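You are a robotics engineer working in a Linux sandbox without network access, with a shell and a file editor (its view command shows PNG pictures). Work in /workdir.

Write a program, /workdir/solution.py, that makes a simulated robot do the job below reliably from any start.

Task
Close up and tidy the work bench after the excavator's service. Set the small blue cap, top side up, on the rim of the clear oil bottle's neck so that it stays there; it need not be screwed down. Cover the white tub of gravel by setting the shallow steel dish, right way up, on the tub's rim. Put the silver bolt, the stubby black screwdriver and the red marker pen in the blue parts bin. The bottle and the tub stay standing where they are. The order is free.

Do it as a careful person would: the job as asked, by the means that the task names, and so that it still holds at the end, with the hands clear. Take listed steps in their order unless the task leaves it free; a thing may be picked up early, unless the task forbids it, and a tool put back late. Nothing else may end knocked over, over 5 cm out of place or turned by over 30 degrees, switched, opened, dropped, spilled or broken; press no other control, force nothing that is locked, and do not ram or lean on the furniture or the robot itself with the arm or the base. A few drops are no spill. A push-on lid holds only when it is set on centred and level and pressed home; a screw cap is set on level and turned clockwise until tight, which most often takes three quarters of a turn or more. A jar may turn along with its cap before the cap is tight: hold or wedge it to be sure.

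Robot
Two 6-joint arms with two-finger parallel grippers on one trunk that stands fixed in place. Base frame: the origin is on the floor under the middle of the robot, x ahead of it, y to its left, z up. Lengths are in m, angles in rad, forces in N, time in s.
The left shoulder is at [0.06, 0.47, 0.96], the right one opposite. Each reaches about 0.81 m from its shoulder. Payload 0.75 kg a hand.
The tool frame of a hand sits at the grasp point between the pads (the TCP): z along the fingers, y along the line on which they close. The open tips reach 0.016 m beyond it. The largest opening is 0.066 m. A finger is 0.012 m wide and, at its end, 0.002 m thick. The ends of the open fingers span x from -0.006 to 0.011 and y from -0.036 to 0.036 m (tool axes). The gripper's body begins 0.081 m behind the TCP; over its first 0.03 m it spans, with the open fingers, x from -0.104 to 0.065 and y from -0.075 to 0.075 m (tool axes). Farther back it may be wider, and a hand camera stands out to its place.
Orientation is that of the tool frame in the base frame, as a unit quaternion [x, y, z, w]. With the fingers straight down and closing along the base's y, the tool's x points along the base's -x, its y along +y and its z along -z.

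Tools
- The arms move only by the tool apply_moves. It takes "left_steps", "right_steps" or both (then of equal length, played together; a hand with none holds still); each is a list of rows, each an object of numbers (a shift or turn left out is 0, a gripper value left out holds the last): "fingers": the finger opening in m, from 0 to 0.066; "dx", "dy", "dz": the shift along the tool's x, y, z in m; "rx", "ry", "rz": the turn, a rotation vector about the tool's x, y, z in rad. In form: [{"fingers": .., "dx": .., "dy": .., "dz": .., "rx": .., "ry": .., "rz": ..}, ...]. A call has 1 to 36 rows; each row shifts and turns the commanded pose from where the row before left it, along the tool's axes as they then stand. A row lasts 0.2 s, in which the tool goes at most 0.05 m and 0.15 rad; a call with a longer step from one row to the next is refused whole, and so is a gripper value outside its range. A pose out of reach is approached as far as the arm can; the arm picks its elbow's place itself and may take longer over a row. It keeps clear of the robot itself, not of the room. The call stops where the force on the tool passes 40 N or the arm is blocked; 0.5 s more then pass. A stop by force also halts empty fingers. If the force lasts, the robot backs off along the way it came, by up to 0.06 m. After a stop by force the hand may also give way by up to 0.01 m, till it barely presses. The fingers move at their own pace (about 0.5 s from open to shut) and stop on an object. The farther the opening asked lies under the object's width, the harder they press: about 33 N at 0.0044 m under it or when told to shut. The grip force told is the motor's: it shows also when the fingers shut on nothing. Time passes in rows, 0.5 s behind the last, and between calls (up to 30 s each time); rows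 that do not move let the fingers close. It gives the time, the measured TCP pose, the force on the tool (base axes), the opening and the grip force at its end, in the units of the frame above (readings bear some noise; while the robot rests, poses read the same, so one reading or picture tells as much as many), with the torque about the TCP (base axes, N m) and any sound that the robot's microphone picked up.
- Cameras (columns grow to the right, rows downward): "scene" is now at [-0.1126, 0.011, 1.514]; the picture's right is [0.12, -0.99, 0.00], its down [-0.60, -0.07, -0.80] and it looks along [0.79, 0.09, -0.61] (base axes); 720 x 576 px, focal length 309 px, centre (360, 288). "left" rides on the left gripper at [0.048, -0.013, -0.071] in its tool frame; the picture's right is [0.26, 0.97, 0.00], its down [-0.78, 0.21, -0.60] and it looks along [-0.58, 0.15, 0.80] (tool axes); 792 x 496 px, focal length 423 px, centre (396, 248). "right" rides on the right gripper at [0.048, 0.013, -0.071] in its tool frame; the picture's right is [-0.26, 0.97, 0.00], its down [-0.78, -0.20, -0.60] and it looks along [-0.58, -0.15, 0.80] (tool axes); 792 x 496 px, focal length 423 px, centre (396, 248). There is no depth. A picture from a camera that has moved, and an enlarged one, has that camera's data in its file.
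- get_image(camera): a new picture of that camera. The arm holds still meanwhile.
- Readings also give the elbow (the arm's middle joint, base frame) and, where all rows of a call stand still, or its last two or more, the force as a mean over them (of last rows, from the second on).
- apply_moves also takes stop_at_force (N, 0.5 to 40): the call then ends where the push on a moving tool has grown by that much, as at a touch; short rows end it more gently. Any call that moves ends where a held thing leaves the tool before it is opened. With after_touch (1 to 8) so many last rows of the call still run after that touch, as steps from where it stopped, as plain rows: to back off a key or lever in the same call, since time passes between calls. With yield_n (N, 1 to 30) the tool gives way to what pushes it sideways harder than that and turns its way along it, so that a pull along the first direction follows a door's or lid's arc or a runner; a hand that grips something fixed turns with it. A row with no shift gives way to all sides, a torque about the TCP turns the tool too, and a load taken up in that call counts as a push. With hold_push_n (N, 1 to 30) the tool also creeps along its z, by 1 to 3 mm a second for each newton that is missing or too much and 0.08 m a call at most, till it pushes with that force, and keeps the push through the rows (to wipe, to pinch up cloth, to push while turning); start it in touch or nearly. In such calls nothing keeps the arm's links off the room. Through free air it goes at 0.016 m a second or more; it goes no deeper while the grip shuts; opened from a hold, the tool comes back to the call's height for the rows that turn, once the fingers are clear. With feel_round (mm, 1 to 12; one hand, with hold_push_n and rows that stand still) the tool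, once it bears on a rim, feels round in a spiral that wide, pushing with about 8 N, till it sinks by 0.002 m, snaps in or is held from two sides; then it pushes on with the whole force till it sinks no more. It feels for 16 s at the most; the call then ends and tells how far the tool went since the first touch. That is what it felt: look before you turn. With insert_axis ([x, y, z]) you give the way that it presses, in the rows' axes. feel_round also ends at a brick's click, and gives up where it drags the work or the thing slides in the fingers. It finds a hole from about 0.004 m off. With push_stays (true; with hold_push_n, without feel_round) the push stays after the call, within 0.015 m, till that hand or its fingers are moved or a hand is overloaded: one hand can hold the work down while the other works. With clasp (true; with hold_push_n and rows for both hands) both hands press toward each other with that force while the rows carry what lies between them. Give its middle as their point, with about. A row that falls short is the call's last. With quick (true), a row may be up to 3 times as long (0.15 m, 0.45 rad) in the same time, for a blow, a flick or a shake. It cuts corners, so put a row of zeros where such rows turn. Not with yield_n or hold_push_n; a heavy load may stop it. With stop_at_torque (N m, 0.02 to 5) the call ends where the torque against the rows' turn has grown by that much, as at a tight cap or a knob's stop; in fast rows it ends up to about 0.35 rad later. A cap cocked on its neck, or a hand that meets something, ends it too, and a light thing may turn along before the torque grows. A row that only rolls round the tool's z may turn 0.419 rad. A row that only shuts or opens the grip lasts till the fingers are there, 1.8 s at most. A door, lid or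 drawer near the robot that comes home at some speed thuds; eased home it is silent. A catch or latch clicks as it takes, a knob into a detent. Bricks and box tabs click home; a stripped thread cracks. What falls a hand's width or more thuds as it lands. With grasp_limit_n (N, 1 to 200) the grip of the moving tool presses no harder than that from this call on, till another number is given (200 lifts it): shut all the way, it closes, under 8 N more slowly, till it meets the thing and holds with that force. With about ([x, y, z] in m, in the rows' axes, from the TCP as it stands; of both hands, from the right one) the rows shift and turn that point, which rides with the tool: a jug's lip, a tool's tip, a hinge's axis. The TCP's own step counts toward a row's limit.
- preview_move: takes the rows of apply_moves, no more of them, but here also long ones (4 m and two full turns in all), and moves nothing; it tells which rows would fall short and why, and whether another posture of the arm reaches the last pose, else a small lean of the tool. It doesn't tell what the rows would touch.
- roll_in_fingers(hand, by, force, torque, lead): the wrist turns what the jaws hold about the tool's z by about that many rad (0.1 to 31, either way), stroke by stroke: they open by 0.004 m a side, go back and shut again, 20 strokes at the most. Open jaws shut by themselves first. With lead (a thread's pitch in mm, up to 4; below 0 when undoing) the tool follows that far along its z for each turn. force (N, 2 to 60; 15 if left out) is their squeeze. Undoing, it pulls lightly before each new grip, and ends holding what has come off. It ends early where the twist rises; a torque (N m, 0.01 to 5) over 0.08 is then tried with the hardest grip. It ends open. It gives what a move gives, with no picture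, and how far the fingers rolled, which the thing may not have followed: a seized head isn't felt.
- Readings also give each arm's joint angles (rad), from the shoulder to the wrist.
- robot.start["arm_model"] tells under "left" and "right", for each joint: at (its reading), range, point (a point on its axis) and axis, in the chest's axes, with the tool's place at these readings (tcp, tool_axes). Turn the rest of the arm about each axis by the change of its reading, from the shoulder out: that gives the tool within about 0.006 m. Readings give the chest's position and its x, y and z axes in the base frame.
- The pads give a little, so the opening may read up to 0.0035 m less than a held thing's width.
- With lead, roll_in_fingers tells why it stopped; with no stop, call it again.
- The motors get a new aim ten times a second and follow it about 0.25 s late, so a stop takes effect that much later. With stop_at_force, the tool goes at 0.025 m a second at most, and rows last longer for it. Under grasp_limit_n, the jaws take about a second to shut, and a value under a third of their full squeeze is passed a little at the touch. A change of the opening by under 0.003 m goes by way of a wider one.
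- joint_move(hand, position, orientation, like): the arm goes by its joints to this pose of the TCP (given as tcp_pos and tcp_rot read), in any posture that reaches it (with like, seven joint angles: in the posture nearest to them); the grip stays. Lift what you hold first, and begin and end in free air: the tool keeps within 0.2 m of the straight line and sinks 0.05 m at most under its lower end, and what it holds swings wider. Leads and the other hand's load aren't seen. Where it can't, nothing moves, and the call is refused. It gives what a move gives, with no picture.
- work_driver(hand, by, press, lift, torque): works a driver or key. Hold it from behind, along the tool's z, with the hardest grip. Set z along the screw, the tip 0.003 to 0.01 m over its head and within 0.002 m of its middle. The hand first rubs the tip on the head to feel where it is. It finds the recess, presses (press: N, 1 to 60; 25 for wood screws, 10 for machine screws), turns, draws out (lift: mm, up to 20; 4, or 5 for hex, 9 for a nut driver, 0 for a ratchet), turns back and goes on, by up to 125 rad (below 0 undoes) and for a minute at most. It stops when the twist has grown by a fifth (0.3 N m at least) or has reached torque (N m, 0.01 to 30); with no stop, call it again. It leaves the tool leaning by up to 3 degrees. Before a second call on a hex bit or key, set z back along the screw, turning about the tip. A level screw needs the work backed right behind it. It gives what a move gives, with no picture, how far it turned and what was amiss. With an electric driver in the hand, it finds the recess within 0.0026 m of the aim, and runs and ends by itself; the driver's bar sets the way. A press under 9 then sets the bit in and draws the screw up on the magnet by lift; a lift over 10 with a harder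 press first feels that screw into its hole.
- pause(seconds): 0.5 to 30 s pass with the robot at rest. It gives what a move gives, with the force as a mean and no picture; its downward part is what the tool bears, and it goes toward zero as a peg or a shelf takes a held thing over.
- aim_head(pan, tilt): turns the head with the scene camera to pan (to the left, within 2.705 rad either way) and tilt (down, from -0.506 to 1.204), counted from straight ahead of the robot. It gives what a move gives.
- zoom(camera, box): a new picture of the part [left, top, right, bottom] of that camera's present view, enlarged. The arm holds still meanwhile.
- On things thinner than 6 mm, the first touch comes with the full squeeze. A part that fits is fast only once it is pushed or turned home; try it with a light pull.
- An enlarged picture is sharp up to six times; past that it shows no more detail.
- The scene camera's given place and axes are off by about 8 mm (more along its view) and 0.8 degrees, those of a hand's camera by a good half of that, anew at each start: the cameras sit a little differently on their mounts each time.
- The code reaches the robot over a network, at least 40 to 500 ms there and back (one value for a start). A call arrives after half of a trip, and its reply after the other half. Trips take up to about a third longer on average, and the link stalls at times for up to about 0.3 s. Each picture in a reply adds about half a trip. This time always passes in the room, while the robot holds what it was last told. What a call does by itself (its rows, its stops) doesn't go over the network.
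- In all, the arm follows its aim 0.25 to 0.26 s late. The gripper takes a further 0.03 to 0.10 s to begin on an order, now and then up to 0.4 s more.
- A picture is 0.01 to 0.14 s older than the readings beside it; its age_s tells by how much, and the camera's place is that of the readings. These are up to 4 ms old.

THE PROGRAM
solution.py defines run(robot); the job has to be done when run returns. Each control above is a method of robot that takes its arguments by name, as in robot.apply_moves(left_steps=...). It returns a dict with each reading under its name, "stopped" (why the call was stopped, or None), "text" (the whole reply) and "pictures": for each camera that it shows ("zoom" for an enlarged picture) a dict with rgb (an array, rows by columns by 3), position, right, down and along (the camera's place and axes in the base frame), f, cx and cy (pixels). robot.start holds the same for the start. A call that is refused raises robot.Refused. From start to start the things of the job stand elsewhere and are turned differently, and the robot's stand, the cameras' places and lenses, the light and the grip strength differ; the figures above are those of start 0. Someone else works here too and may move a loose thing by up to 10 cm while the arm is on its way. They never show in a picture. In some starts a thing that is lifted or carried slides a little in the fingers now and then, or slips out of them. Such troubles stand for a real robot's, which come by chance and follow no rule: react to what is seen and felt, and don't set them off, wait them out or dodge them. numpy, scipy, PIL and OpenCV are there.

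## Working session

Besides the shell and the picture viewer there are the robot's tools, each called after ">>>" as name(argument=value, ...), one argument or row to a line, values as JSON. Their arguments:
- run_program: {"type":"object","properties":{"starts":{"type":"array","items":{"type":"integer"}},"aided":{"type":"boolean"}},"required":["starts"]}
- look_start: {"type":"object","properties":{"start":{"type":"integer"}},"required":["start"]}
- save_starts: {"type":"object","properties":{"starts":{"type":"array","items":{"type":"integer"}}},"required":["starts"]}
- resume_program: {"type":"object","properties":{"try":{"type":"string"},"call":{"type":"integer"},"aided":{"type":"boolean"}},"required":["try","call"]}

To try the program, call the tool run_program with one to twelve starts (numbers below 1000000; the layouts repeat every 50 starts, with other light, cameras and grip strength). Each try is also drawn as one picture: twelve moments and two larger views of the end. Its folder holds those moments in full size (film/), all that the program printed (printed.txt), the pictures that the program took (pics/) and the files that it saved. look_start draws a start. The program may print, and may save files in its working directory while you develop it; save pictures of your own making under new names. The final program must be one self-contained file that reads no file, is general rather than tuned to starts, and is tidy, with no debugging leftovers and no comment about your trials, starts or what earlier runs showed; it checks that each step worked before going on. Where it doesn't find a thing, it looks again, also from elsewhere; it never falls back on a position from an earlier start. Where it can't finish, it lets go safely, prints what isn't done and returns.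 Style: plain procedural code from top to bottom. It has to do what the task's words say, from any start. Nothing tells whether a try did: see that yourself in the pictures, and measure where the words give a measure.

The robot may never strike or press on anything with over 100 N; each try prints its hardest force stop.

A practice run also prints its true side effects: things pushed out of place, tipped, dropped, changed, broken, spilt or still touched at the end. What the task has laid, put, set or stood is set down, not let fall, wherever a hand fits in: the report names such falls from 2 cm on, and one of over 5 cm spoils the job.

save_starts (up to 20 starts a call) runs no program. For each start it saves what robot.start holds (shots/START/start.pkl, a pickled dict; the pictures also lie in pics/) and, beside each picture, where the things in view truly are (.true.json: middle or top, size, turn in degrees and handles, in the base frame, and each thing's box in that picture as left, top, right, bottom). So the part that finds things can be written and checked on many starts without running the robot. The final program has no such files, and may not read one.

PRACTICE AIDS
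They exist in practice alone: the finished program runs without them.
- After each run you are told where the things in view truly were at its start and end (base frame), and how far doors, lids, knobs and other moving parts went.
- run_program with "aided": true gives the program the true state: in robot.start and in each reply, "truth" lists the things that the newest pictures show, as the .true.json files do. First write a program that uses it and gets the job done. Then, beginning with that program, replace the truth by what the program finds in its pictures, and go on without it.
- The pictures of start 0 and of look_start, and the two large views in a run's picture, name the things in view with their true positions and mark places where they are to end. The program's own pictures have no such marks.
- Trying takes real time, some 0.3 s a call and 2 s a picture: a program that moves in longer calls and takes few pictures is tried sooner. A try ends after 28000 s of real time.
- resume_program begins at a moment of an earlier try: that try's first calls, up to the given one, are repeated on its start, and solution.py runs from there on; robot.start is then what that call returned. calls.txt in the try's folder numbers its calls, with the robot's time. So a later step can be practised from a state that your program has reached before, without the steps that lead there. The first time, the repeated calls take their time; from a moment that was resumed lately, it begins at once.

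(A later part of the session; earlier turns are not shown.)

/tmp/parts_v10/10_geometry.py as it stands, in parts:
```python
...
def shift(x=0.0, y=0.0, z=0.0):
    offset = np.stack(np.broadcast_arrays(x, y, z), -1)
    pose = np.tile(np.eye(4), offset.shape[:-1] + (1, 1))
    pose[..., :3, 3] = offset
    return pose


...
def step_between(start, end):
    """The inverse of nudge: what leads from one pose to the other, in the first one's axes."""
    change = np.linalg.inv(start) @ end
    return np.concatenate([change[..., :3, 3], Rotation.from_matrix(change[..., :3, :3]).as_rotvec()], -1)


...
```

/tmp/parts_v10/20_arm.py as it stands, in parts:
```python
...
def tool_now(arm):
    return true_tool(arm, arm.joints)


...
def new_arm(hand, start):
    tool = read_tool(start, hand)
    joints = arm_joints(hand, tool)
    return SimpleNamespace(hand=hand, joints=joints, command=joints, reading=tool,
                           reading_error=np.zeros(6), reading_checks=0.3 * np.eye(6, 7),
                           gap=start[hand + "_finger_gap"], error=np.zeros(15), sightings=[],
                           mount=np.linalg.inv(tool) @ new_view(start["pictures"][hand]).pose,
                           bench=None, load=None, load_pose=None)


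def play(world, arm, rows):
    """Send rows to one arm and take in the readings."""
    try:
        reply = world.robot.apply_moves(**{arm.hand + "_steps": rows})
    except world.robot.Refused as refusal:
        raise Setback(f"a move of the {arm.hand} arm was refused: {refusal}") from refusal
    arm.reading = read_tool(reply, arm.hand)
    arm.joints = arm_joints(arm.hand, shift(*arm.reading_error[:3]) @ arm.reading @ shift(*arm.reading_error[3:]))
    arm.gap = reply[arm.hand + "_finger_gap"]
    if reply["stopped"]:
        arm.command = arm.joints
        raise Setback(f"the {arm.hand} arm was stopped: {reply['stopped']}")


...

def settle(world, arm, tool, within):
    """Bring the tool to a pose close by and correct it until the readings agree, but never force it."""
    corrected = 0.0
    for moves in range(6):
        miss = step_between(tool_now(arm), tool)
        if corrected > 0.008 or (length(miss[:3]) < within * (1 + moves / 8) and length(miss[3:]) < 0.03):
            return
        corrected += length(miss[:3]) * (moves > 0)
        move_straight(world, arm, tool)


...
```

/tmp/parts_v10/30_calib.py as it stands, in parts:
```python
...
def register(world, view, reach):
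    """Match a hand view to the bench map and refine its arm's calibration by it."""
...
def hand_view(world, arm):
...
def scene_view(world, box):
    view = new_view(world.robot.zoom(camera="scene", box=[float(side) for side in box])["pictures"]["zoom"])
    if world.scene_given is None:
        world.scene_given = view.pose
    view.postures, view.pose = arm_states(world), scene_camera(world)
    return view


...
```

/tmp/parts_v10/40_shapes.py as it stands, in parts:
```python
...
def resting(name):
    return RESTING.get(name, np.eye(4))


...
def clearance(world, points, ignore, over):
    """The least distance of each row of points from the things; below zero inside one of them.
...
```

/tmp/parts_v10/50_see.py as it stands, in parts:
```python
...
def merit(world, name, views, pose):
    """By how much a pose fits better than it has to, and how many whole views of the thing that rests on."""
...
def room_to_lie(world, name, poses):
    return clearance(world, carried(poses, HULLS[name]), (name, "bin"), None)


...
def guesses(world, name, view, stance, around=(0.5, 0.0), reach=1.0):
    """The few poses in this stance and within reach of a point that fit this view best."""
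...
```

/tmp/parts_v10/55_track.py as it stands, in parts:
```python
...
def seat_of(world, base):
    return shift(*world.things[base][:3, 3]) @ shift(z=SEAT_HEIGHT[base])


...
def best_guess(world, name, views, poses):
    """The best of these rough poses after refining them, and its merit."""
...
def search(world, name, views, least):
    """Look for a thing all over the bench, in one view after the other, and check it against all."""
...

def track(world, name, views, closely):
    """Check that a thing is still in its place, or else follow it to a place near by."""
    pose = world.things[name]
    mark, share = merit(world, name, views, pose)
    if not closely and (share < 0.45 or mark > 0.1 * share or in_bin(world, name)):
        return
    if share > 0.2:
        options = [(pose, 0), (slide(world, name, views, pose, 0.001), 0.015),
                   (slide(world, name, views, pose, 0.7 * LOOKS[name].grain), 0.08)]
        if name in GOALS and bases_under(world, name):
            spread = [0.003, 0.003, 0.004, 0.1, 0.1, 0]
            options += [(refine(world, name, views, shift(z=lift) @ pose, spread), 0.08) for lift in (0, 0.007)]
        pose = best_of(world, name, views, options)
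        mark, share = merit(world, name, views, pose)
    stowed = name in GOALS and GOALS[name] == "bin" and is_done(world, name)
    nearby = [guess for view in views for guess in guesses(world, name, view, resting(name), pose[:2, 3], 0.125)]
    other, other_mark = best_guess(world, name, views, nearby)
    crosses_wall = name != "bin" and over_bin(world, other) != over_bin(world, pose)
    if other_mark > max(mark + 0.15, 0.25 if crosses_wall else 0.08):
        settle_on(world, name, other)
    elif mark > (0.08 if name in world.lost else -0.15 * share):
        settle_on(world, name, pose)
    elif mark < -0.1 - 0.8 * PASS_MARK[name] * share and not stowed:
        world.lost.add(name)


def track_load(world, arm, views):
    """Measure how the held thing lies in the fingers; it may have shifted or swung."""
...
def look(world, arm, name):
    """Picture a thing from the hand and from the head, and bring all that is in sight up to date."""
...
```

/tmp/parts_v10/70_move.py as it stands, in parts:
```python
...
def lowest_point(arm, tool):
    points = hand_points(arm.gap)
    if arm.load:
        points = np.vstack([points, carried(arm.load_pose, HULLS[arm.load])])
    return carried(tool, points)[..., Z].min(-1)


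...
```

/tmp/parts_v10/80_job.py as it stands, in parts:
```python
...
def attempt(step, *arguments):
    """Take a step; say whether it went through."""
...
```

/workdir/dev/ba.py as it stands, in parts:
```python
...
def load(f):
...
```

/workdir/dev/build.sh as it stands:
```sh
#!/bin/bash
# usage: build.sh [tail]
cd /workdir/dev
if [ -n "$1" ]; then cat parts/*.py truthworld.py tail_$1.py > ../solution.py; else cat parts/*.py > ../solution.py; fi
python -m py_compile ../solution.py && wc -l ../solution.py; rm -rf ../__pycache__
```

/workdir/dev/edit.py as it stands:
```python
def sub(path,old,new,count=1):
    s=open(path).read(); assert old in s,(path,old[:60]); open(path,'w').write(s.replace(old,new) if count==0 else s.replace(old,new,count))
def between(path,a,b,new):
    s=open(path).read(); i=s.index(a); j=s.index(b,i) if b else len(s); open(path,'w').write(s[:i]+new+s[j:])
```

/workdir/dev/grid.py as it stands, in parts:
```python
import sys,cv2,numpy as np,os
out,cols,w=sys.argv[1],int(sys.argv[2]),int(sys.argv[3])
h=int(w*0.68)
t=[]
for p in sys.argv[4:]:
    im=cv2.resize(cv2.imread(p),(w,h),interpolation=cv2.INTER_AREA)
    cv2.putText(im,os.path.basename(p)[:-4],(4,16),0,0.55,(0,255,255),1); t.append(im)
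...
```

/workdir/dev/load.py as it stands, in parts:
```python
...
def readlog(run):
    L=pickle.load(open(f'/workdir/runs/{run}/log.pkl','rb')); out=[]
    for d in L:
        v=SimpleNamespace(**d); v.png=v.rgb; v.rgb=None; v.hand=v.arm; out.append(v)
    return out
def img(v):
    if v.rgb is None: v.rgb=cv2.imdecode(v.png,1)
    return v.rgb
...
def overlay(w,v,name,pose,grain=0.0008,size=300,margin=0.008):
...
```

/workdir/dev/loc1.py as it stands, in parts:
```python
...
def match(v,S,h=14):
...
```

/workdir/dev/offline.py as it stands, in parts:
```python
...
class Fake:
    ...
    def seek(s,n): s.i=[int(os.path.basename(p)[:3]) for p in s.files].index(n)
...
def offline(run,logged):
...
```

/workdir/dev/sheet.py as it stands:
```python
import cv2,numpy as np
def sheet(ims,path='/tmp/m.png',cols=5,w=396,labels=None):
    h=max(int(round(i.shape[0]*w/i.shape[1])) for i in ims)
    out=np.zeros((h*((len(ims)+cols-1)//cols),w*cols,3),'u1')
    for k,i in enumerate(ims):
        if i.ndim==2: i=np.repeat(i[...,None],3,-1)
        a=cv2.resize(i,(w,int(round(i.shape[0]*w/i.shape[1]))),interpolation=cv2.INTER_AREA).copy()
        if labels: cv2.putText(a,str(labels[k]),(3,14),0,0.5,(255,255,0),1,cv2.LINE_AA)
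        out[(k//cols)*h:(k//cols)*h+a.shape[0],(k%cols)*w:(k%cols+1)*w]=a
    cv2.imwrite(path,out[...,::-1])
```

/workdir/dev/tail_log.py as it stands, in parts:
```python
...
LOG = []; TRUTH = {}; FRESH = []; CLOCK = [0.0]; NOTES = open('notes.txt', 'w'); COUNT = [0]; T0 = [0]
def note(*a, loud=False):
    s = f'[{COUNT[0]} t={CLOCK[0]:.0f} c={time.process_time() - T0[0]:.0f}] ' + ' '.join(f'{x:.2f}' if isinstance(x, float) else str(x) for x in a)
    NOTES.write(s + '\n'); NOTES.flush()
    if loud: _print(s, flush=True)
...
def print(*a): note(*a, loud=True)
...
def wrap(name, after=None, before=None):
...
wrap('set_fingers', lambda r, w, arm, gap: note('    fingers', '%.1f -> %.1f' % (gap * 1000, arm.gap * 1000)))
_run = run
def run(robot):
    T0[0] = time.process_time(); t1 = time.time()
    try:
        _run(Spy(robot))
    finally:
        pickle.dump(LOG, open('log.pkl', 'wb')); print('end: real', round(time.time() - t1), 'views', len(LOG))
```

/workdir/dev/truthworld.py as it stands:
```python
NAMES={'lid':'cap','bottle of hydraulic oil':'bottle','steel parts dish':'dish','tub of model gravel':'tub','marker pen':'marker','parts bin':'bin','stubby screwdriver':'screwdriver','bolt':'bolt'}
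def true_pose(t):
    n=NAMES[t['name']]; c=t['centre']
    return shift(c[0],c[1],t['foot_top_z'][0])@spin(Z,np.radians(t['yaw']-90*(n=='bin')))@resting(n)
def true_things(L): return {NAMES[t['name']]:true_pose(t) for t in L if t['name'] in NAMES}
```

```bash
cd /workdir/dev; cat > /tmp/o43b.py <<'E'
exec(open('/workdir/dev/offline.py').read())
_F=Fake
exec(open('/workdir/dev/load.py').read())
w=pickle.load(open('/tmp/w43.pkl','rb')); r=w.robot=_F('/workdir/runs/049_start43')
for n in ('marker','screwdriver','bolt'): del w.things[n]
arm=w.arms['right']; arm.gap=0.026
r.seek(184); h=hand_view(w,arm); register(w,h,8); s=scene_view(w,[0]*4); search(w,'dish',[s,h],0.1); print('dish',w.things['dish'][:3,3])
for n in (184,188,192):
    r.seek(n); look(w,arm,'dish'); print(n,{k:p[:3,3] for k,p in w.things.items() if k in('tub','dish')},w.lost)
arm.load='dish'; arm.gap=.004; arm.load_pose=np.linalg.inv(shift(z=-.003)@tool_now(arm))@w.things['dish']
ims=[]
for n in (197,201,204,208,211):
    r.seek(n); h=hand_view(w,arm); s=scene_view(w,[0]*4); r.seek(n)
    before=w.things['tub']
    attempt(look,w,arm,'tub' if n==197 else 'dish')
    print(n,'tcp',tool_now(arm)[:3,3],'q',arm.joints,{k:p[:3,3] for k,p in w.things.items() if k in('tub','dish')},w.lost,[np.round(merit(w,'tub',[v],before),2) for v in (s,h)])
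    for v in (s,h):
        o=overlay(w,v,'tub',before)
        if o: ims.append(o[0])
cv2.imwrite('/tmp/o43.png',np.hstack(ims[:5])[...,::-1])
print(w.free_area.points[w.free_area.vertices])
E
python /tmp/o43b.py
```

```text
dish [0.464 0.032 0.9  ]
184 {'tub': array([ 0.543, -0.103,  0.9  ]), 'dish': array([0.464, 0.032, 0.9  ])} set()
188 {'tub': array([ 0.543, -0.103,  0.9  ]), 'dish': array([0.464, 0.032, 0.9  ])} set()
192 {'tub': array([ 0.543, -0.103,  0.9  ]), 'dish': array([0.464, 0.032, 0.9  ])} set()
197 tcp [ 0.419 -0.024  0.95 ] q [ 0.906  0.771  0.936 -0.055  1.136  1.646] {'tub': array([ 0.543, -0.103,  0.9  ]), 'dish': array([0.463, 0.031, 0.914])} set() [array([-0.01,  0.06]), array([0., 0.])]
201 tcp [ 0.424 -0.033  1.03 ] q [ 0.883  0.724  0.754 -0.024  1.336  1.461] {'tub': array([ 0.543, -0.103,  0.9  ]), 'dish': array([0.461, 0.026, 0.994])} set() [array([0.16, 0.34]), array([0., 0.])]
204 tcp [ 0.423 -0.04   1.053] q [0.861 0.588 0.937 0.017 1.148 1.452] {'tub': array([ 0.543, -0.103,  0.9  ]), 'dish': array([0.463, 0.022, 1.027])} set() [array([0.11, 0.21]), array([0., 0.])]
208 tcp [ 0.563 -0.061  1.028] q [0.65  0.732 0.928 0.143 0.677 1.052] {'tub': array([ 0.545, -0.104,  0.9  ]), 'dish': array([0.603, 0.007, 1.025])} set() [array([-0.05,  0.48]), array([-0.06,  0.12])]
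211 tcp [ 0.541 -0.092  1.03 ] q [ 0.74   0.683  0.942 -0.317  0.907  1.781] {'tub': array([ 0.545, -0.104,  0.9  ]), 'dish': array([ 0.604, -0.046,  1.019])} set() [array([0.06, 0.39]), array([-0.25,  0.26])]
[[ 0.704  0.066]
 [ 0.683  0.332]
 [ 0.544  0.497]
 [ 0.528  0.494]
 [ 0.449  0.335]
 [ 0.369  0.148]
 [ 0.364  0.104]
 [ 0.364  0.08 ]
 [ 0.366  0.06 ]
 [ 0.406 -0.103]
 [ 0.454 -0.241]
 [ 0.457 -0.249]
 [ 0.53  -0.415]
 [ 0.542 -0.42 ]
 [ 0.554 -0.415]
 [ 0.559 -0.403]
 [ 0.702  0.047]]
```

View /tmp/o43.png

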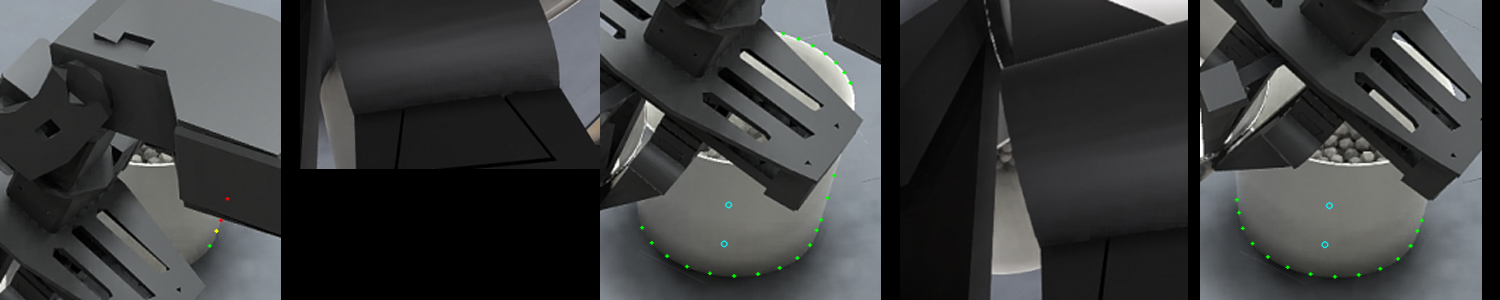

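```bash
cd /workdir/dev; cat > /tmp/o43c.py <<'E'
exec(open('/workdir/dev/offline.py').read())
import pickle
w=pickle.load(open('/tmp/w43.pkl','rb')); r=w.robot=Fake('/workdir/runs/049_start43')
for n in ('marker','screwdriver','bolt'): del w.things[n]
arm=w.arms['right']; arm.gap=0.026
r.seek(184); h=hand_view(w,arm); register(w,h,8); s=scene_view(w,[0]*4); search(w,'dish',[s,h],0.1)
for n in (184,188,192):
    r.seek(n); look(w,arm,'dish')
arm.load='dish'; arm.gap=.004; arm.load_pose=np.linalg.inv(shift(z=-.003)@tool_now(arm))@w.things['dish']
r.seek(197); h=hand_view(w,arm); s=scene_view(w,[0]*4); w.things['dish']=tool_now(arm)@arm.load_pose; track_load(w,arm,[s,h])
for k in range(8):
    c=w.things['tub'][:2,3]+w.random.normal(0,.002,2)
    g=[x for v in (s,h) for x in guesses(w,'tub',v,np.eye(4),c,.125)]
    p,m=best_guess(w,'tub',[s,h],g); print(p[:3,3],round(m,3),[np.round(merit(w,'tub',[v],p),2) for v in (s,h)],room_to_lie(w,'tub',p[None]))
E
python /tmp/o43c.py; cd ../runs; grep -h -o -E "the (tub|bin|bottle) is not where.*" 0[34]*/printed.txt | sort | uniq -c; grep -l -E "the (tub|bin|bottle) is not where" 0[34]*/printed.txt; python - <<'E'
import glob,re,numpy as np
for f in sorted(glob.glob('/workdir/runs/0[45]*/notes.txt')):
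    for l in open(f):
        if ' look ' not in l: continue
        for seg in l.split('|')[1:]:
            m=re.match(r' (\w+) (\S+) (\S+) moved ([\d.]+)mm \d+d err \[(.*?)\]',seg); a=re.match(r' ALSO (\w+) (\d+)mm err \[(.*?)\]',seg)
            if m: n,mv,e,ex=m[1],float(m[4]),m[5],m[2]+' '+m[3]
            elif a: n,mv,e,ex=a[1],float(a[2]),a[3],'also'
            else: continue
            e=np.linalg.norm(np.array(e.split(),float)[:2])
            if mv>15 and (n in('tub','bin','bottle','dish','cap') or e>12): print(f[14:26],l.split()[4],n,mv,'err %.0f'%e,ex)
E
```

```text
[0.474 0.032 0.9  ] 0.305 [array([0.13, 0.28]), array([0.18, 0.07])] [-0.036]
[0.458 0.024 0.9  ] 0.043 [array([-0.02,  0.39]), array([0.07, 0.12])] [-0.032]
[0.459 0.02  0.9  ] 0.057 [array([-0.04,  0.46]), array([0.1, 0.1])] [-0.035]
[ 0.495 -0.114  0.9  ] -0.003 [array([-0.  ,  0.27]), array([0., 0.])] [0.023]
[0.457 0.027 0.9  ] 0.065 [array([-0.01,  0.36]), array([0.07, 0.09])] [-0.031]
[0.473 0.032 0.9  ] 0.304 [array([0.13, 0.28]), array([0.18, 0.07])] [-0.036]
[0.474 0.032 0.9  ] 0.304 [array([0.13, 0.28]), array([0.18, 0.07])] [-0.036]
[0.461 0.019 0.9  ] 0.114 [array([-0.03,  0.44]), array([0.14, 0.09])] [-0.036]
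      1 the tub is not where it was expected.
049_start43/printed.txt
040_start103 15 bolt 81.9 err 86 0.00/0.0 0.11/0.6
042_start269 17 marker 61.9 err 14 0.06/0.4 0.30/1.0
043_start275 67 dish 21.1 err 6 0.12/0.4 0.01/0.4
044_start137 15 bolt 91.4 err 93 0.00/0.0 0.13/0.5
044_start153 15 bolt 81.5 err 82 0.00/0.0 0.13/0.6
044_start153 17 bolt 132.7 err 167 0.00/0.0 0.21/0.5
045_start131 44 screwdriver 31.0 err 30 also
046_start316 33 bolt 153.0 err 163 also
046_start319 23 bin 44.5 err 13 0.07/0.3 0.37/0.8
047_start309 59 bolt 163.9 err 215 0.00/0.0 0.18/0.5
047_start310 59 dish 84.9 err 6 0.13/0.4 0.18/0.6
047_start313 37 screwdriver 115.9 err 113 0.00/0.0 0.10/0.2
048_start318 57 bolt 18.5 err 13 0.30/0.5 -0.17/0.5
050_start42/ 109 bolt 18.8 err 20 0.24/0.5 0.02/0.1
```

```bash
cd /workdir; cat > solution.py <<'E'
def run(robot):
    def show(tag, r): print(tag, r["left_tcp_pos"], r["left_ft_force"], r["stopped"] if "stopped" in r else "")
    show("start", robot.start)
    for k in range(7): show("up", robot.apply_moves(left_steps=[{"dz": -0.002}, {}, {}]))
    for k in range(11): show("down", robot.apply_moves(left_steps=[{"dz": 0.002}, {}, {}]))
E
cd dev; python - <<'E'
exec(open('load.py').read())
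L=readlog('050_start42')
t=[cv2.resize(img(L[i]),(520,340))[...,::-1] for i in (19,20,35,36,37,38)]
cv2.imwrite('/tmp/g42.png',np.vstack([np.hstack(t[0::2]),np.hstack(t[1::2])]))
print(L[19].arms['left'])
E
```

```text
{'joints': array([-0.306, -0.14 ,  2.217, -0.083,  0.996,  1.83 ]), 'gap': 0.0291, 'load': None, 'load_pose': None, 'error': array([-0.002,  0.015, -0.001,  0.01 ,  0.005,  0.019,  0.002,  0.002,  0.008,  0.001, -0.001,  0.001, -0.001, -0.003, -0.002]), 'mount': array([[ 0.256, -0.777, -0.576,  0.049],
       [ 0.967,  0.205,  0.153, -0.013],
       [-0.001, -0.596,  0.803, -0.072],
       [ 0.   ,  0.   ,  0.   ,  1.   ]]), 'bench': array([5.088, 5.094, 5.13 ])}
```

>>> resume_program(
  try="050_start42",
  call=49,
)

```text
start 42: the program ran to its end; ended at 130 s after 18 calls; force stops 1, the hardest at 45 N; side effects: none; picture: runs/051_start42/film.png
truly, at the start (base frame, m): lid middle [0.44, -0.5, 0.908], turned -90.0 degrees; bottle of hydraulic oil middle [0.476, -0.344, 0.994], turned -166.0 degrees; steel parts dish middle [0.502, -0.035, 0.921], turned -94.0 degrees; tub of model gravel middle [0.331, -0.261, 0.943], turned -47.0 degrees; marker pen middle [0.287, 0.399, 0.909], turned -121.0 degrees; parts bin middle [0.351, 0.171, 0.962], turned -86.0 degrees; stubby screwdriver middle [0.307, -0.054, 0.916], turned 146.0 degrees; bolt middle [0.335, -0.138, 0.909], turned 155.0 degrees; kitchen scale tare button middle [0.534, 0.355, 0.919], slid to -0.0 (shut 0.0, open 0.002); kitchen scale middle [0.62, 0.41, 0.909], turned -90.0 degrees
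truly, at the end (base frame, m): lid middle [0.44, -0.5, 0.908], turned -90.0 degrees; bottle of hydraulic oil middle [0.476, -0.344, 0.994], turned -166.0 degrees; steel parts dish middle [0.502, -0.035, 0.921], turned -94.0 degrees; tub of model gravel middle [0.331, -0.261, 0.943], turned -47.0 degrees; marker pen middle [0.287, 0.399, 0.909], turned -121.0 degrees; parts bin middle [0.351, 0.171, 0.962], turned -86.0 degrees; stubby screwdriver middle [0.307, -0.054, 0.916], turned 146.0 degrees; bolt middle [0.335, -0.138, 0.909], turned 155.0 degrees; kitchen scale tare button middle [0.534, 0.355, 0.919], slid to -0.0 (shut 0.0, open 0.002); left bench drawer middle [0.418, 0.215, 0.789], slid to 0.0 (shut 0.0, open 0.34); kitchen scale middle [0.62, 0.41, 0.909], turned -90.0 degrees; right bench drawer middle [0.418, -0.37, 0.789], slid to 0.0 (shut 0.0, open 0.34)
truly, parts that move: kitchen scale tare button slides from 0 (shut) to 2 (open) mm: -0 at the start, -0 to -0 on the way, -0 at the end; right bench drawer slides from 0 (shut) to 340 (open) mm: 0 at the start, 0 to 0 on the way, 0 at the end; left bench drawer slides from 0 (shut) to 340 (open) mm: 0 at the start, 0 to 0 on the way, 0 at the end
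start [0.2792, 0.3871, 0.9182] [0.4, 0.9, 15.3] None
up [0.2792, 0.3872, 0.9182] [-1.3, 0.6, 7.8] None
up [0.2789, 0.3872, 0.9183] [-0.9, -0.1, 0.6] None
up [0.2774, 0.3882, 0.9185] [-1.9, 1.6, -4.1] None
up [0.2758, 0.3882, 0.9188] [-2.4, 1.1, -6.2] None
up [0.2756, 0.3884, 0.92] [-0.8, 0.7, -8.2] None
up [0.2757, 0.3885, 0.9212] [0.1, -1.9, -8.9] None
up [0.2755, 0.3888, 0.9228] [1.7, -0.3, -9.7] None
down [0.2758, 0.3887, 0.9231] [-0.5, 0.5, -3.4] None
down [0.2773, 0.3881, 0.9234] [4.1, -0.3, 0.8] None
down [0.2785, 0.3879, 0.923] [5.6, -0.5, 3.5] None
down [0.2789, 0.3876, 0.9222] [2.9, -0.8, 6.5] None
down [0.279, 0.3877, 0.9207] [1.5, 0.6, 6.9] None
down [0.2795, 0.3867, 0.9191] [1.0, 0.7, 7.0] None
down [0.2794, 0.387, 0.9185] [0.9, 0.9, 12.5] None
down [0.2798, 0.387, 0.9183] [0.7, 1.2, 24.4] None
down [0.2804, 0.387, 0.9182] [-3.3, 3.6, 33.2] None
down [0.2806, 0.387, 0.9182] [-5.9, 5.9, 37.1] None
down [0.2807, 0.3866, 0.9188] [0.6, 0.3, -0.9] stopped in row 3 (left hand): the force on the tool passed its limit at 45 N (the readings are from after the stop); the commanded pose is now the measured one
```

View /tmp/g42.png

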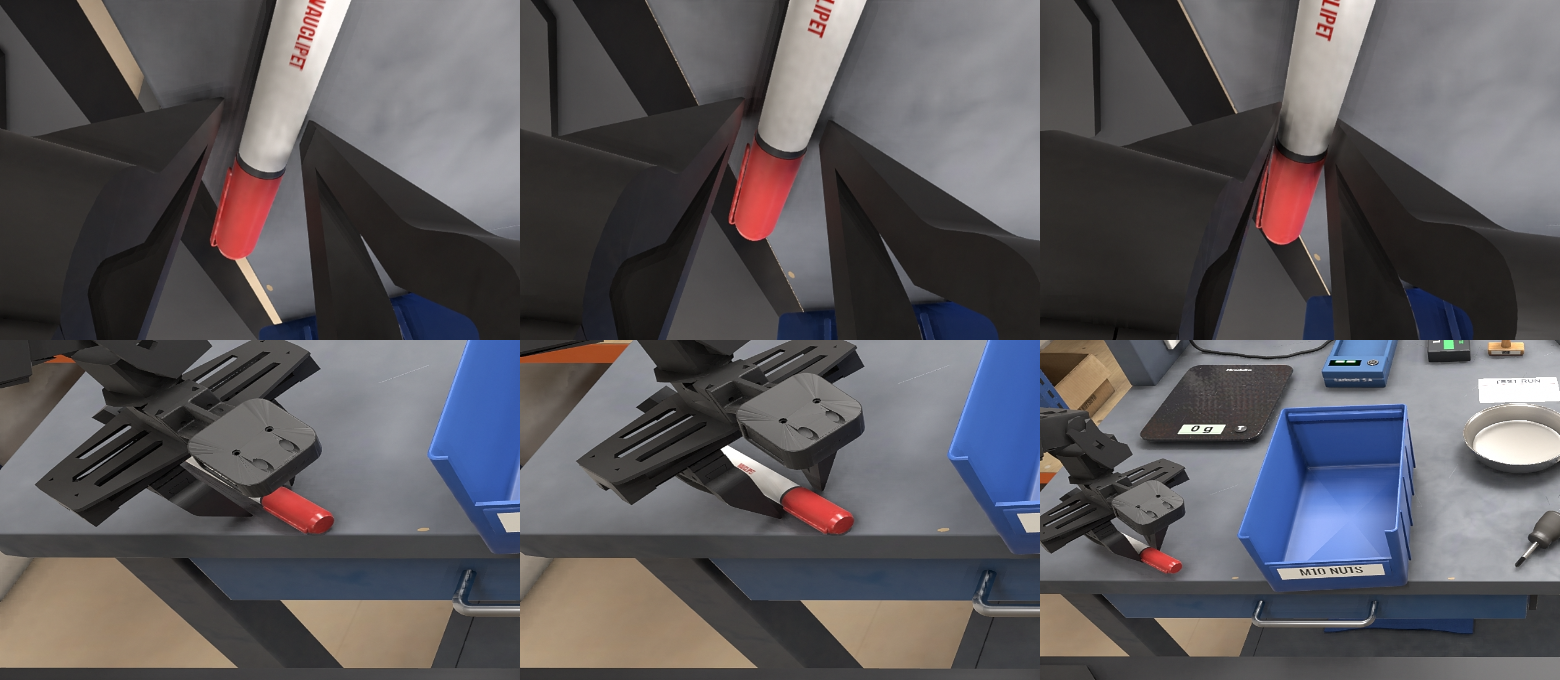

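```bash
cd /workdir/runs; grep -v -E "fingers [0-9]+\.[0-9] -> (2|4|6)" 050_start42/notes.txt | awk -F'[[ ]' '$2>=155 && $2<=275' | cut -c1-200; echo; awk -F'[[ ]' '($2>=41 && $2<=50) || ($2>=145 && $2<=158)' 050_start43/notes.txt | grep -v search | cut -c1-200; grep TEXT 050_start43/notes.txt | cut -c1-60; cat ../dev/tail_force.py | head -30
```

```text
[156 t=329 c=34]   look 57 tcp [368. 210. 994.] gap 44.8  | screwdriver 0.14/0.3 0.30/0.9 moved 5.6mm 16d err [-0.7  1.8 -2. ] z 920 tilt 0 
[156 t=329 c=37] PLAN bolt left bin g0 cost 3.31 worst 0.82 lean 31.00
[157 t=335 c=37]     fingers 19.5 -> 19.6
[161 t=344 c=37]   look 59 tcp [ 328. -117. 1022.] gap 19.6  | bolt -0.00/0.5 0.28/1.0 moved 0.6mm 1d err [-1.1 -0.  -1.7] z 909 tilt 0 
[162 t=350 c=37]     settle [1.1 0.6 2.5]
[164 t=350 c=38]   look 61 tcp [ 335. -125.  946.] gap 19.6  | bolt 0.17/0.8 0.18/0.3 moved 1.1mm 1d err [-2.   0.5 -1.7] z 909 tilt 0 
[166 t=354 c=38]     settle [-2.1 -1.4 -1.7]
[169 t=356 c=39]   look 63 tcp [ 330. -130.  925.] gap 19.8  | bolt 0.08/0.2 0.00/0.0 moved 9.7mm 117d err [-50.5  24.2  -1.7] z 909 tilt 0 
[169 t=356 c=39] Setback: the bolt has to be gripped in another way.
[170 t=359 c=39]     fingers 19.5 -> 19.9
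[171 t=361 c=42] PLAN bolt left bin g0 cost 2.91 worst 0.85 lean 31.00
[174 t=378 c=42]     settle [ 0.7 -0.1  0.7]
[176 t=378 c=42]   look 65 tcp [ 335. -134.  948.] gap 20.1  | bolt 0.13/0.8 0.14/0.9 moved 61.9mm 119d err [ 4.9 -3.2 -1.7] z 909 tilt 0 
[176 t=378 c=42] Setback: the bolt has to be gripped in another way.
[178 t=383 c=59] PLAN bolt right bench g0 cost 5.90 worst 0.96 lean 15.00
[180 t=407 c=59]     fingers 19.5 -> 19.4
[183 t=415 c=59]   look 67 tcp [ 402. -169. 1028.] gap 19.4  | bolt 0.29/0.5 0.20/1.0 moved 0.3mm 2d err [ 4.6 -3.4 -1.7] z 909 tilt 0 
[184 t=419 c=59]     settle [-0.2  0.4  2.8]
[186 t=419 c=60]   look 69 tcp [ 401. -170.  945.] gap 19.4  | bolt 0.11/0.9 0.19/0.8 moved 0.7mm 1d err [ 4.7 -4.1 -1.7] z 909 tilt 0 
[188 t=423 c=60]     settle [-0.2  0.1 -0. ]
[191 t=426 c=61]   look 71 tcp [ 402. -173.  926.] gap 19.4  | bolt -0.04/1.0 0.22/0.8 moved 0.5mm 1d err [ 5.1 -4.4 -1.7] z 909 tilt 0 
[192 t=428 c=61]     settle [ 0.3  0.  -0.6]
[193 t=429 c=61]     fingers 0.0 -> 8.4
[196 t=431 c=61]   look 73 tcp [ 401. -173.  942.] gap 8.4  | bolt -0.04/0.4 0.12/0.4 moved 4.2mm 3d err [ 3.3 -2.5  1.2] z 932 tilt 3 
[199 t=435 c=61]   look 75 tcp [ 358. -109.  942.] gap 8.3  | bolt -0.03/0.3 0.08/0.4 moved 0.6mm 1d err [ 1.7 -4.4  2.9] z 930 tilt 11 
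[200 t=440 c=61]     settle [-1.1  0.6  0.3]
[202 t=440 c=61]   look 77 tcp [297. -56. 931.] gap 8.3  | bolt 0.03/0.3 0.18/0.4 moved 4.3mm 2d err [-1.9 -3.3  2.2] z 916 tilt 13 
[203 t=443 c=61]     settle [ 0.1 -0.1  0.2]
[205 t=443 c=62]   look 79 tcp [298. -61. 931.] gap 8.3  | bolt 0.02/0.3 0.12/0.5 moved 0.0mm 0d err [-2.3 -2.5  2.1] z 917 tilt 14 
[208 t=447 c=62]     settle [-2.   0.1 -3.6]
[209 t=449 c=62]     fingers 19.5 -> 19.2
[213 t=453 c=62]   look 81 tcp [303. -61. 967.] gap 19.2  | bolt 0.25/0.9 0.26/1.0 moved 2.0mm 2d err [-1.2 -0.6 -1.7] z 909 tilt 0 
[213 t=453 c=65] PLAN bolt left bin g0 cost 1.12 worst 0.79 lean 17.00
[218 t=469 c=66]   look 83 tcp [ 302.  -51. 1027.] gap 20.1  | bolt 0.02/0.1 0.24/1.0 moved 0.5mm 0d err [-1.2 -0.2 -1.7] z 909 tilt 0 
[219 t=474 c=66]     settle [0.2 0.  2.6]
[221 t=474 c=66]   look 85 tcp [299. -52. 944.] gap 20.1  | bolt 0.15/0.7 0.17/0.8 moved 1.3mm 0d err [-2.5 -0.1 -1.7] z 909 tilt 0 
[222 t=477 c=66]     settle [-0.1  0.6  1.2]
[225 t=480 c=67]   look 87 tcp [295. -50. 924.] gap 20.1  | bolt 0.08/0.8 -0.03/0.2 moved 0.0mm 0d err [-2.5 -0.1 -1.7] z 909 tilt 0 
[230 t=486 c=67]     settle [-1.8  0.4 -2. ]
[231 t=487 c=67]     fingers 0.0 -> 8.4
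[232 t=490 c=67] Setback: the bolt is not in the fingers.
[233 t=491 c=67]     fingers 19.5 -> 19.0
[263 t=542 c=69] stock set() {'marker': True, 'screwdriver': True, 'bolt': False, 'dish': False, 'cap': False}
[263 t=542 c=71] PLAN bolt left bin g0 cost 1.08 worst 0.79 lean 15.00
[264 t=549 c=71]     fingers 19.5 -> 19.9
[267 t=555 c=72]   look 97 tcp [ 293.  -53. 1026.] gap 19.9  | bolt 0.04/0.2 0.23/1.0 moved 0.4mm 1d err [-0.9  1.  -1.7] z 909 tilt 0 
[268 t=560 c=72]     settle [ 1.  -1.9  2.7]
[270 t=560 c=73]   look 99 tcp [290. -52. 945.] gap 19.9  | bolt 0.19/1.0 0.06/0.0 moved 0.7mm 1d err [-0.6  1.6 -1.7] z 909 tilt 0 
[271 t=563 c=73]     settle [-1.2 -0.   0.1]
[274 t=566 c=73]   look 101 tcp [295. -52. 926.] gap 19.9  | bolt 0.11/0.8 0.03/0.1 moved 0.4mm 0d err [-0.7  1.2 -1.7] z 909 tilt 0 

[41 t=64 c=12] PLAN marker left bin g0 cost 2.03 worst 0.92 lean 5.00
[42 t=76 c=12]     fingers 29.0 -> 29.1
[45 t=82 c=12]   look 15 tcp [ 537.  453. 1028.] gap 29.1  | marker 0.24/0.5 0.28/0.7 moved 0.0mm 0d err [ 4.6 -1.5  0. ] z 909 tilt 0 
[46 t=85 c=12]     settle [-0.2 -0.  -0.3]
[48 t=85 c=13]   look 17 tcp [538. 451. 947.] gap 29.1  | marker -0.34/0.4 -0.56/0.6 moved 0.0mm 0d err [-40.4 -89.5   0. ] z 909 tilt 0 {'marker'}
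[48 t=85 c=13] Setback: the marker is not where it was expected.
[49 t=87 c=13]     fingers 29.0 -> 29.1
[147 t=238 c=31]   look 57 tcp [ 416.  -96. 1030.] gap 19.5  | bolt 0.00/0.0 0.29/1.0 moved 1.3mm 2d err [ 2.8 -1.1 -1.7] z 909 tilt 0 
[150 t=246 c=31]    TEXT stopped in row 1 (left hand): the force on the tool passed its limit at 40 N (the readings are from after the stop); the commanded pose is now the measured one []
[151 t=247 c=31]     settle [1.6 0.  1.9]
[153 t=247 c=32]   look 59 tcp [ 424. -112.  945.] gap 19.5  | bolt 0.24/1.0 0.02/0.2 moved 0.6mm 1d err [ 3.  -0.5 -1.7] z 909 tilt 0 
[154 t=249 c=32]    TEXT stopped in row 2 (left hand): the force on the tool passed its limit at 40 N (the readings are from after the stop); the commanded pose is now the measured one []
[154 t=249 c=32]     settle [-2.8  0.1 -3.3]
[154 t=249 c=32] Setback: the left arm was stopped: stopped in row 2 (left hand): the force on the tool passed its limit at 40 N (the readings are from after the stop); the commanded pose is now the m
[155 t=250 c=32]     fingers 19.5 -> 19.5
[156 t=252 c=33] PLAN bolt left bin g0 cost 3.65 worst 0.95 lean 36.00
[157 t=254 c=33]     fingers 19.5 -> 19.5
[158 t=256 c=33]    TEXT stopped in row 5 (left hand): the force on the tool passed its limit at 40 N (the readings are from after the stop); the commanded pose is now the measured one []
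[150 t=246 c=31]    TEXT stopped in row 1 (left hand): the f
[154 t=249 c=32]    TEXT stopped in row 2 (left hand): the f
[158 t=256 c=33]    TEXT stopped in row 5 (left hand): the f
[159 t=258 c=33]    TEXT stopped in row 6 (left hand): the f
[160 t=259 c=33]    TEXT stopped in row 6 (left hand): the f

np.set_printoptions(precision=2, suppress=True, linewidth=200, floatmode='fixed', sign=' ')
H = 'right'
import pickle
def run(robot):
    arm = new_arm(H, pickle.load(open('/workdir/shots/0/start.pkl', 'rb'))); w = SimpleNamespace(robot=robot, arms={H: arm})
    r = robot.pause(seconds=0.5)
    arm.joints = arm_joints(H, read_tool(r, H)); arm.command = arm.joints - JOINT_SAG - slack(arm.joints) * [0, 1, 1, 0, 0, 0]
    T0 = tool_now(arm); out = wrist_offset(H, T0) * [1, 1, 0]; out /= length(out)
    for stiff in (True, False):
      for dr, dz in ((-0.03, 0.1), (-0.015, 0.04), (-0.008, 0.02), (-0.02, 0.02), (-0.01, 0.022), (-0.008, 0.02), (-0.04, 0.12), (-0.01, 0.03)):
        T = shift(*(dr * out + [0, 0, dz])) @ T0; n = 0
        for k in range(4):
            path = straight(arm, tool_now(arm), T)
            try:
                drive(w, arm, stairs(arm, path) if stiff else path, 0.06); break
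            except Setback as e: n += 1
        print(stiff, dr, dz, 'stops', n, 'el %.2f' % arm.joints[2], 'miss', (tool_now(arm) - T)[:3, 3] * 1000, flush=True)
```

```bash
cd /workdir/dev; python - <<'E'
from edit import sub
sub('parts/55_track.py','''def track(world, name, views, closely):''','''def is_taken(world, name, pose):
    """Whether a thing in this pose would have another one in its midst, as only the bin can."""
    middles = np.array([[other_pose[:3, 3] for other, other_pose in world.things.items() if other != name]])
    return name != "bin" and clearance(SimpleNamespace(things={name: pose}), middles, (), None)[0] < -0.02


def track(world, name, views, closely):''',1)
sub('parts/55_track.py','''    nearby = [guess for view in views for guess in guesses(world, name, view, resting(name), pose[:2, 3], 0.125)]
''','''    nearby = [guess for view in views for guess in guesses(world, name, view, resting(name), pose[:2, 3], 0.125)
              if not is_taken(world, name, guess)]
''',1)
sub('parts/20_arm.py','''bench=None, load=None, load_pose=None)''','''upward_force=0.0, bench=None, load=None, load_pose=None)''',1)
sub('parts/20_arm.py','''    arm.gap = reply[arm.hand + "_finger_gap"]
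    if''','''    arm.gap, arm.upward_force = reply[arm.hand + "_finger_gap"], reply[arm.hand + "_ft_force"][Z]
    if''',1)
sub('parts/20_arm.py','''def settle(world, arm, tool, within):''','''def bears_down(arm):
    """Whether the hand is held up by more than the friction of the joints accounts for."""
    return arm.upward_force > 6 + 10 / np.sin(arm.joints[2])


def settle(world, arm, tool, within):''',1)
sub('parts/20_arm.py','''    for moves in range(6):
        miss = step_between(tool_now(arm), tool)
''','''    for moves in range(6):
        if bears_down(arm):
            tool = shift(z=max((tool_now(arm) - tool)[Z, 3] + 0.0015, 0)) @ tool
        miss = step_between(tool_now(arm), tool)
''',1)
sub('tail_log.py','''_run = run
''','''import inspect
MOVES = []
def after_play(r, w, arm, rows):
    MOVES.append(dict(n=COUNT[0], hand=arm.hand, joints=arm.joints, fz=arm.upward_force, tool=tool_now(arm), low=lowest_point(arm, tool_now(arm)), load=arm.load, fingers='fingers' in rows[0], stack=[f.function for f in inspect.stack(0)]))
wrap('play', after_play)
wrap('bears_down', lambda r, arm: r and note('    BEARS fz', float(arm.upward_force), 'elbow', float(arm.joints[2]), 'low', float(lowest_point(arm, tool_now(arm)) * 1000), arm.load))
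wrap('is_taken', lambda r, w, n, p: None)
_run = run
''',1)
sub('tail_log.py',"pickle.dump(LOG, open('log.pkl', 'wb'));","pickle.dump(LOG, open('log.pkl', 'wb')); pickle.dump(MOVES, open('moves.pkl', 'wb'));",1)
sub('tail_log.py',"stack=[f.function for f in inspect.stack(0)]","stack=callers()",1)
sub('tail_log.py',"import inspect\n","import sys\ndef callers():\n    f, out = sys._getframe(), []\n    while f: out.append(f.f_code.co_name); f = f.f_back\n    return out\n",1)
sub('tail_log.py',"wrap('is_taken', lambda r, w, n, p: None)\n","",1)
E
cat >> /tmp/o43c.py <<'E'
    print('   taken',is_taken(w,'tub',p), is_taken(w,'tub',w.things['tub']))
for k in range(6):
    old=w.things['tub']; w.things['tub']=shift(*w.random.normal(0,.002,2))@old; track(w,'tub',[s,h],True); print(w.things['tub'][:3,3],w.lost); w.things['tub']=old
w.things['dish']=seat_of(w,'tub'); w.things['cap']=seat_of(w,'bottle')
print([ (n,bool(is_taken(w,n,w.things[n]))) for n in w.things])
E
python /tmp/o43c.py; ./build.sh log; df -h /workdir | tail -1
```

```text
[0.474 0.032 0.9  ] 0.305 [array([0.13, 0.28]), array([0.18, 0.07])] [-0.036]
   taken True False
[0.458 0.024 0.9  ] 0.043 [array([-0.02,  0.39]), array([0.07, 0.12])] [-0.032]
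   taken True False
[0.459 0.02  0.9  ] 0.057 [array([-0.04,  0.46]), array([0.1, 0.1])] [-0.035]
   taken True False
[ 0.495 -0.114  0.9  ] -0.003 [array([-0.  ,  0.27]), array([0., 0.])] [0.023]
   taken False False
[0.457 0.027 0.9  ] 0.065 [array([-0.01,  0.36]), array([0.07, 0.09])] [-0.031]
   taken True False
[0.473 0.032 0.9  ] 0.304 [array([0.13, 0.28]), array([0.18, 0.07])] [-0.036]
   taken True False
[0.474 0.032 0.9  ] 0.304 [array([0.13, 0.28]), array([0.18, 0.07])] [-0.036]
   taken True False
[0.461 0.019 0.9  ] 0.114 [array([-0.03,  0.44]), array([0.14, 0.09])] [-0.036]
   taken True False
[ 0.543 -0.103  0.9  ] set()
[ 0.545 -0.101  0.9  ] set()
[ 0.545 -0.101  0.9  ] set()
[ 0.541 -0.102  0.9  ] set()
[ 0.545 -0.102  0.9  ] set()
[ 0.545 -0.1    0.9  ] set()
[('bin', False), ('tub', False), ('dish', False), ('bottle', False), ('cap', False)]
1730 ../solution.py
/dev/vda        252G  8.7G   73G  11% /
```

```bash
cd /workdir/dev; python - <<'E'
from edit import sub
sub('parts/55_track.py','''np.array([[other_pose[:3, 3] for other, other_pose in world.things.items() if other != name]])''','''np.reshape([world.things[other][:3, 3] for other in world.things if other != name], (1, -1, 3))''',1)
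E
python /tmp/o43c.py | tail -4; ./build.sh log
```

```text
[ 0.541 -0.102  0.9  ] set()
[ 0.545 -0.102  0.9  ] set()
[ 0.545 -0.1    0.9  ] set()
[('bin', False), ('tub', False), ('dish', False), ('bottle', False), ('cap', False)]
1730 ../solution.py
```

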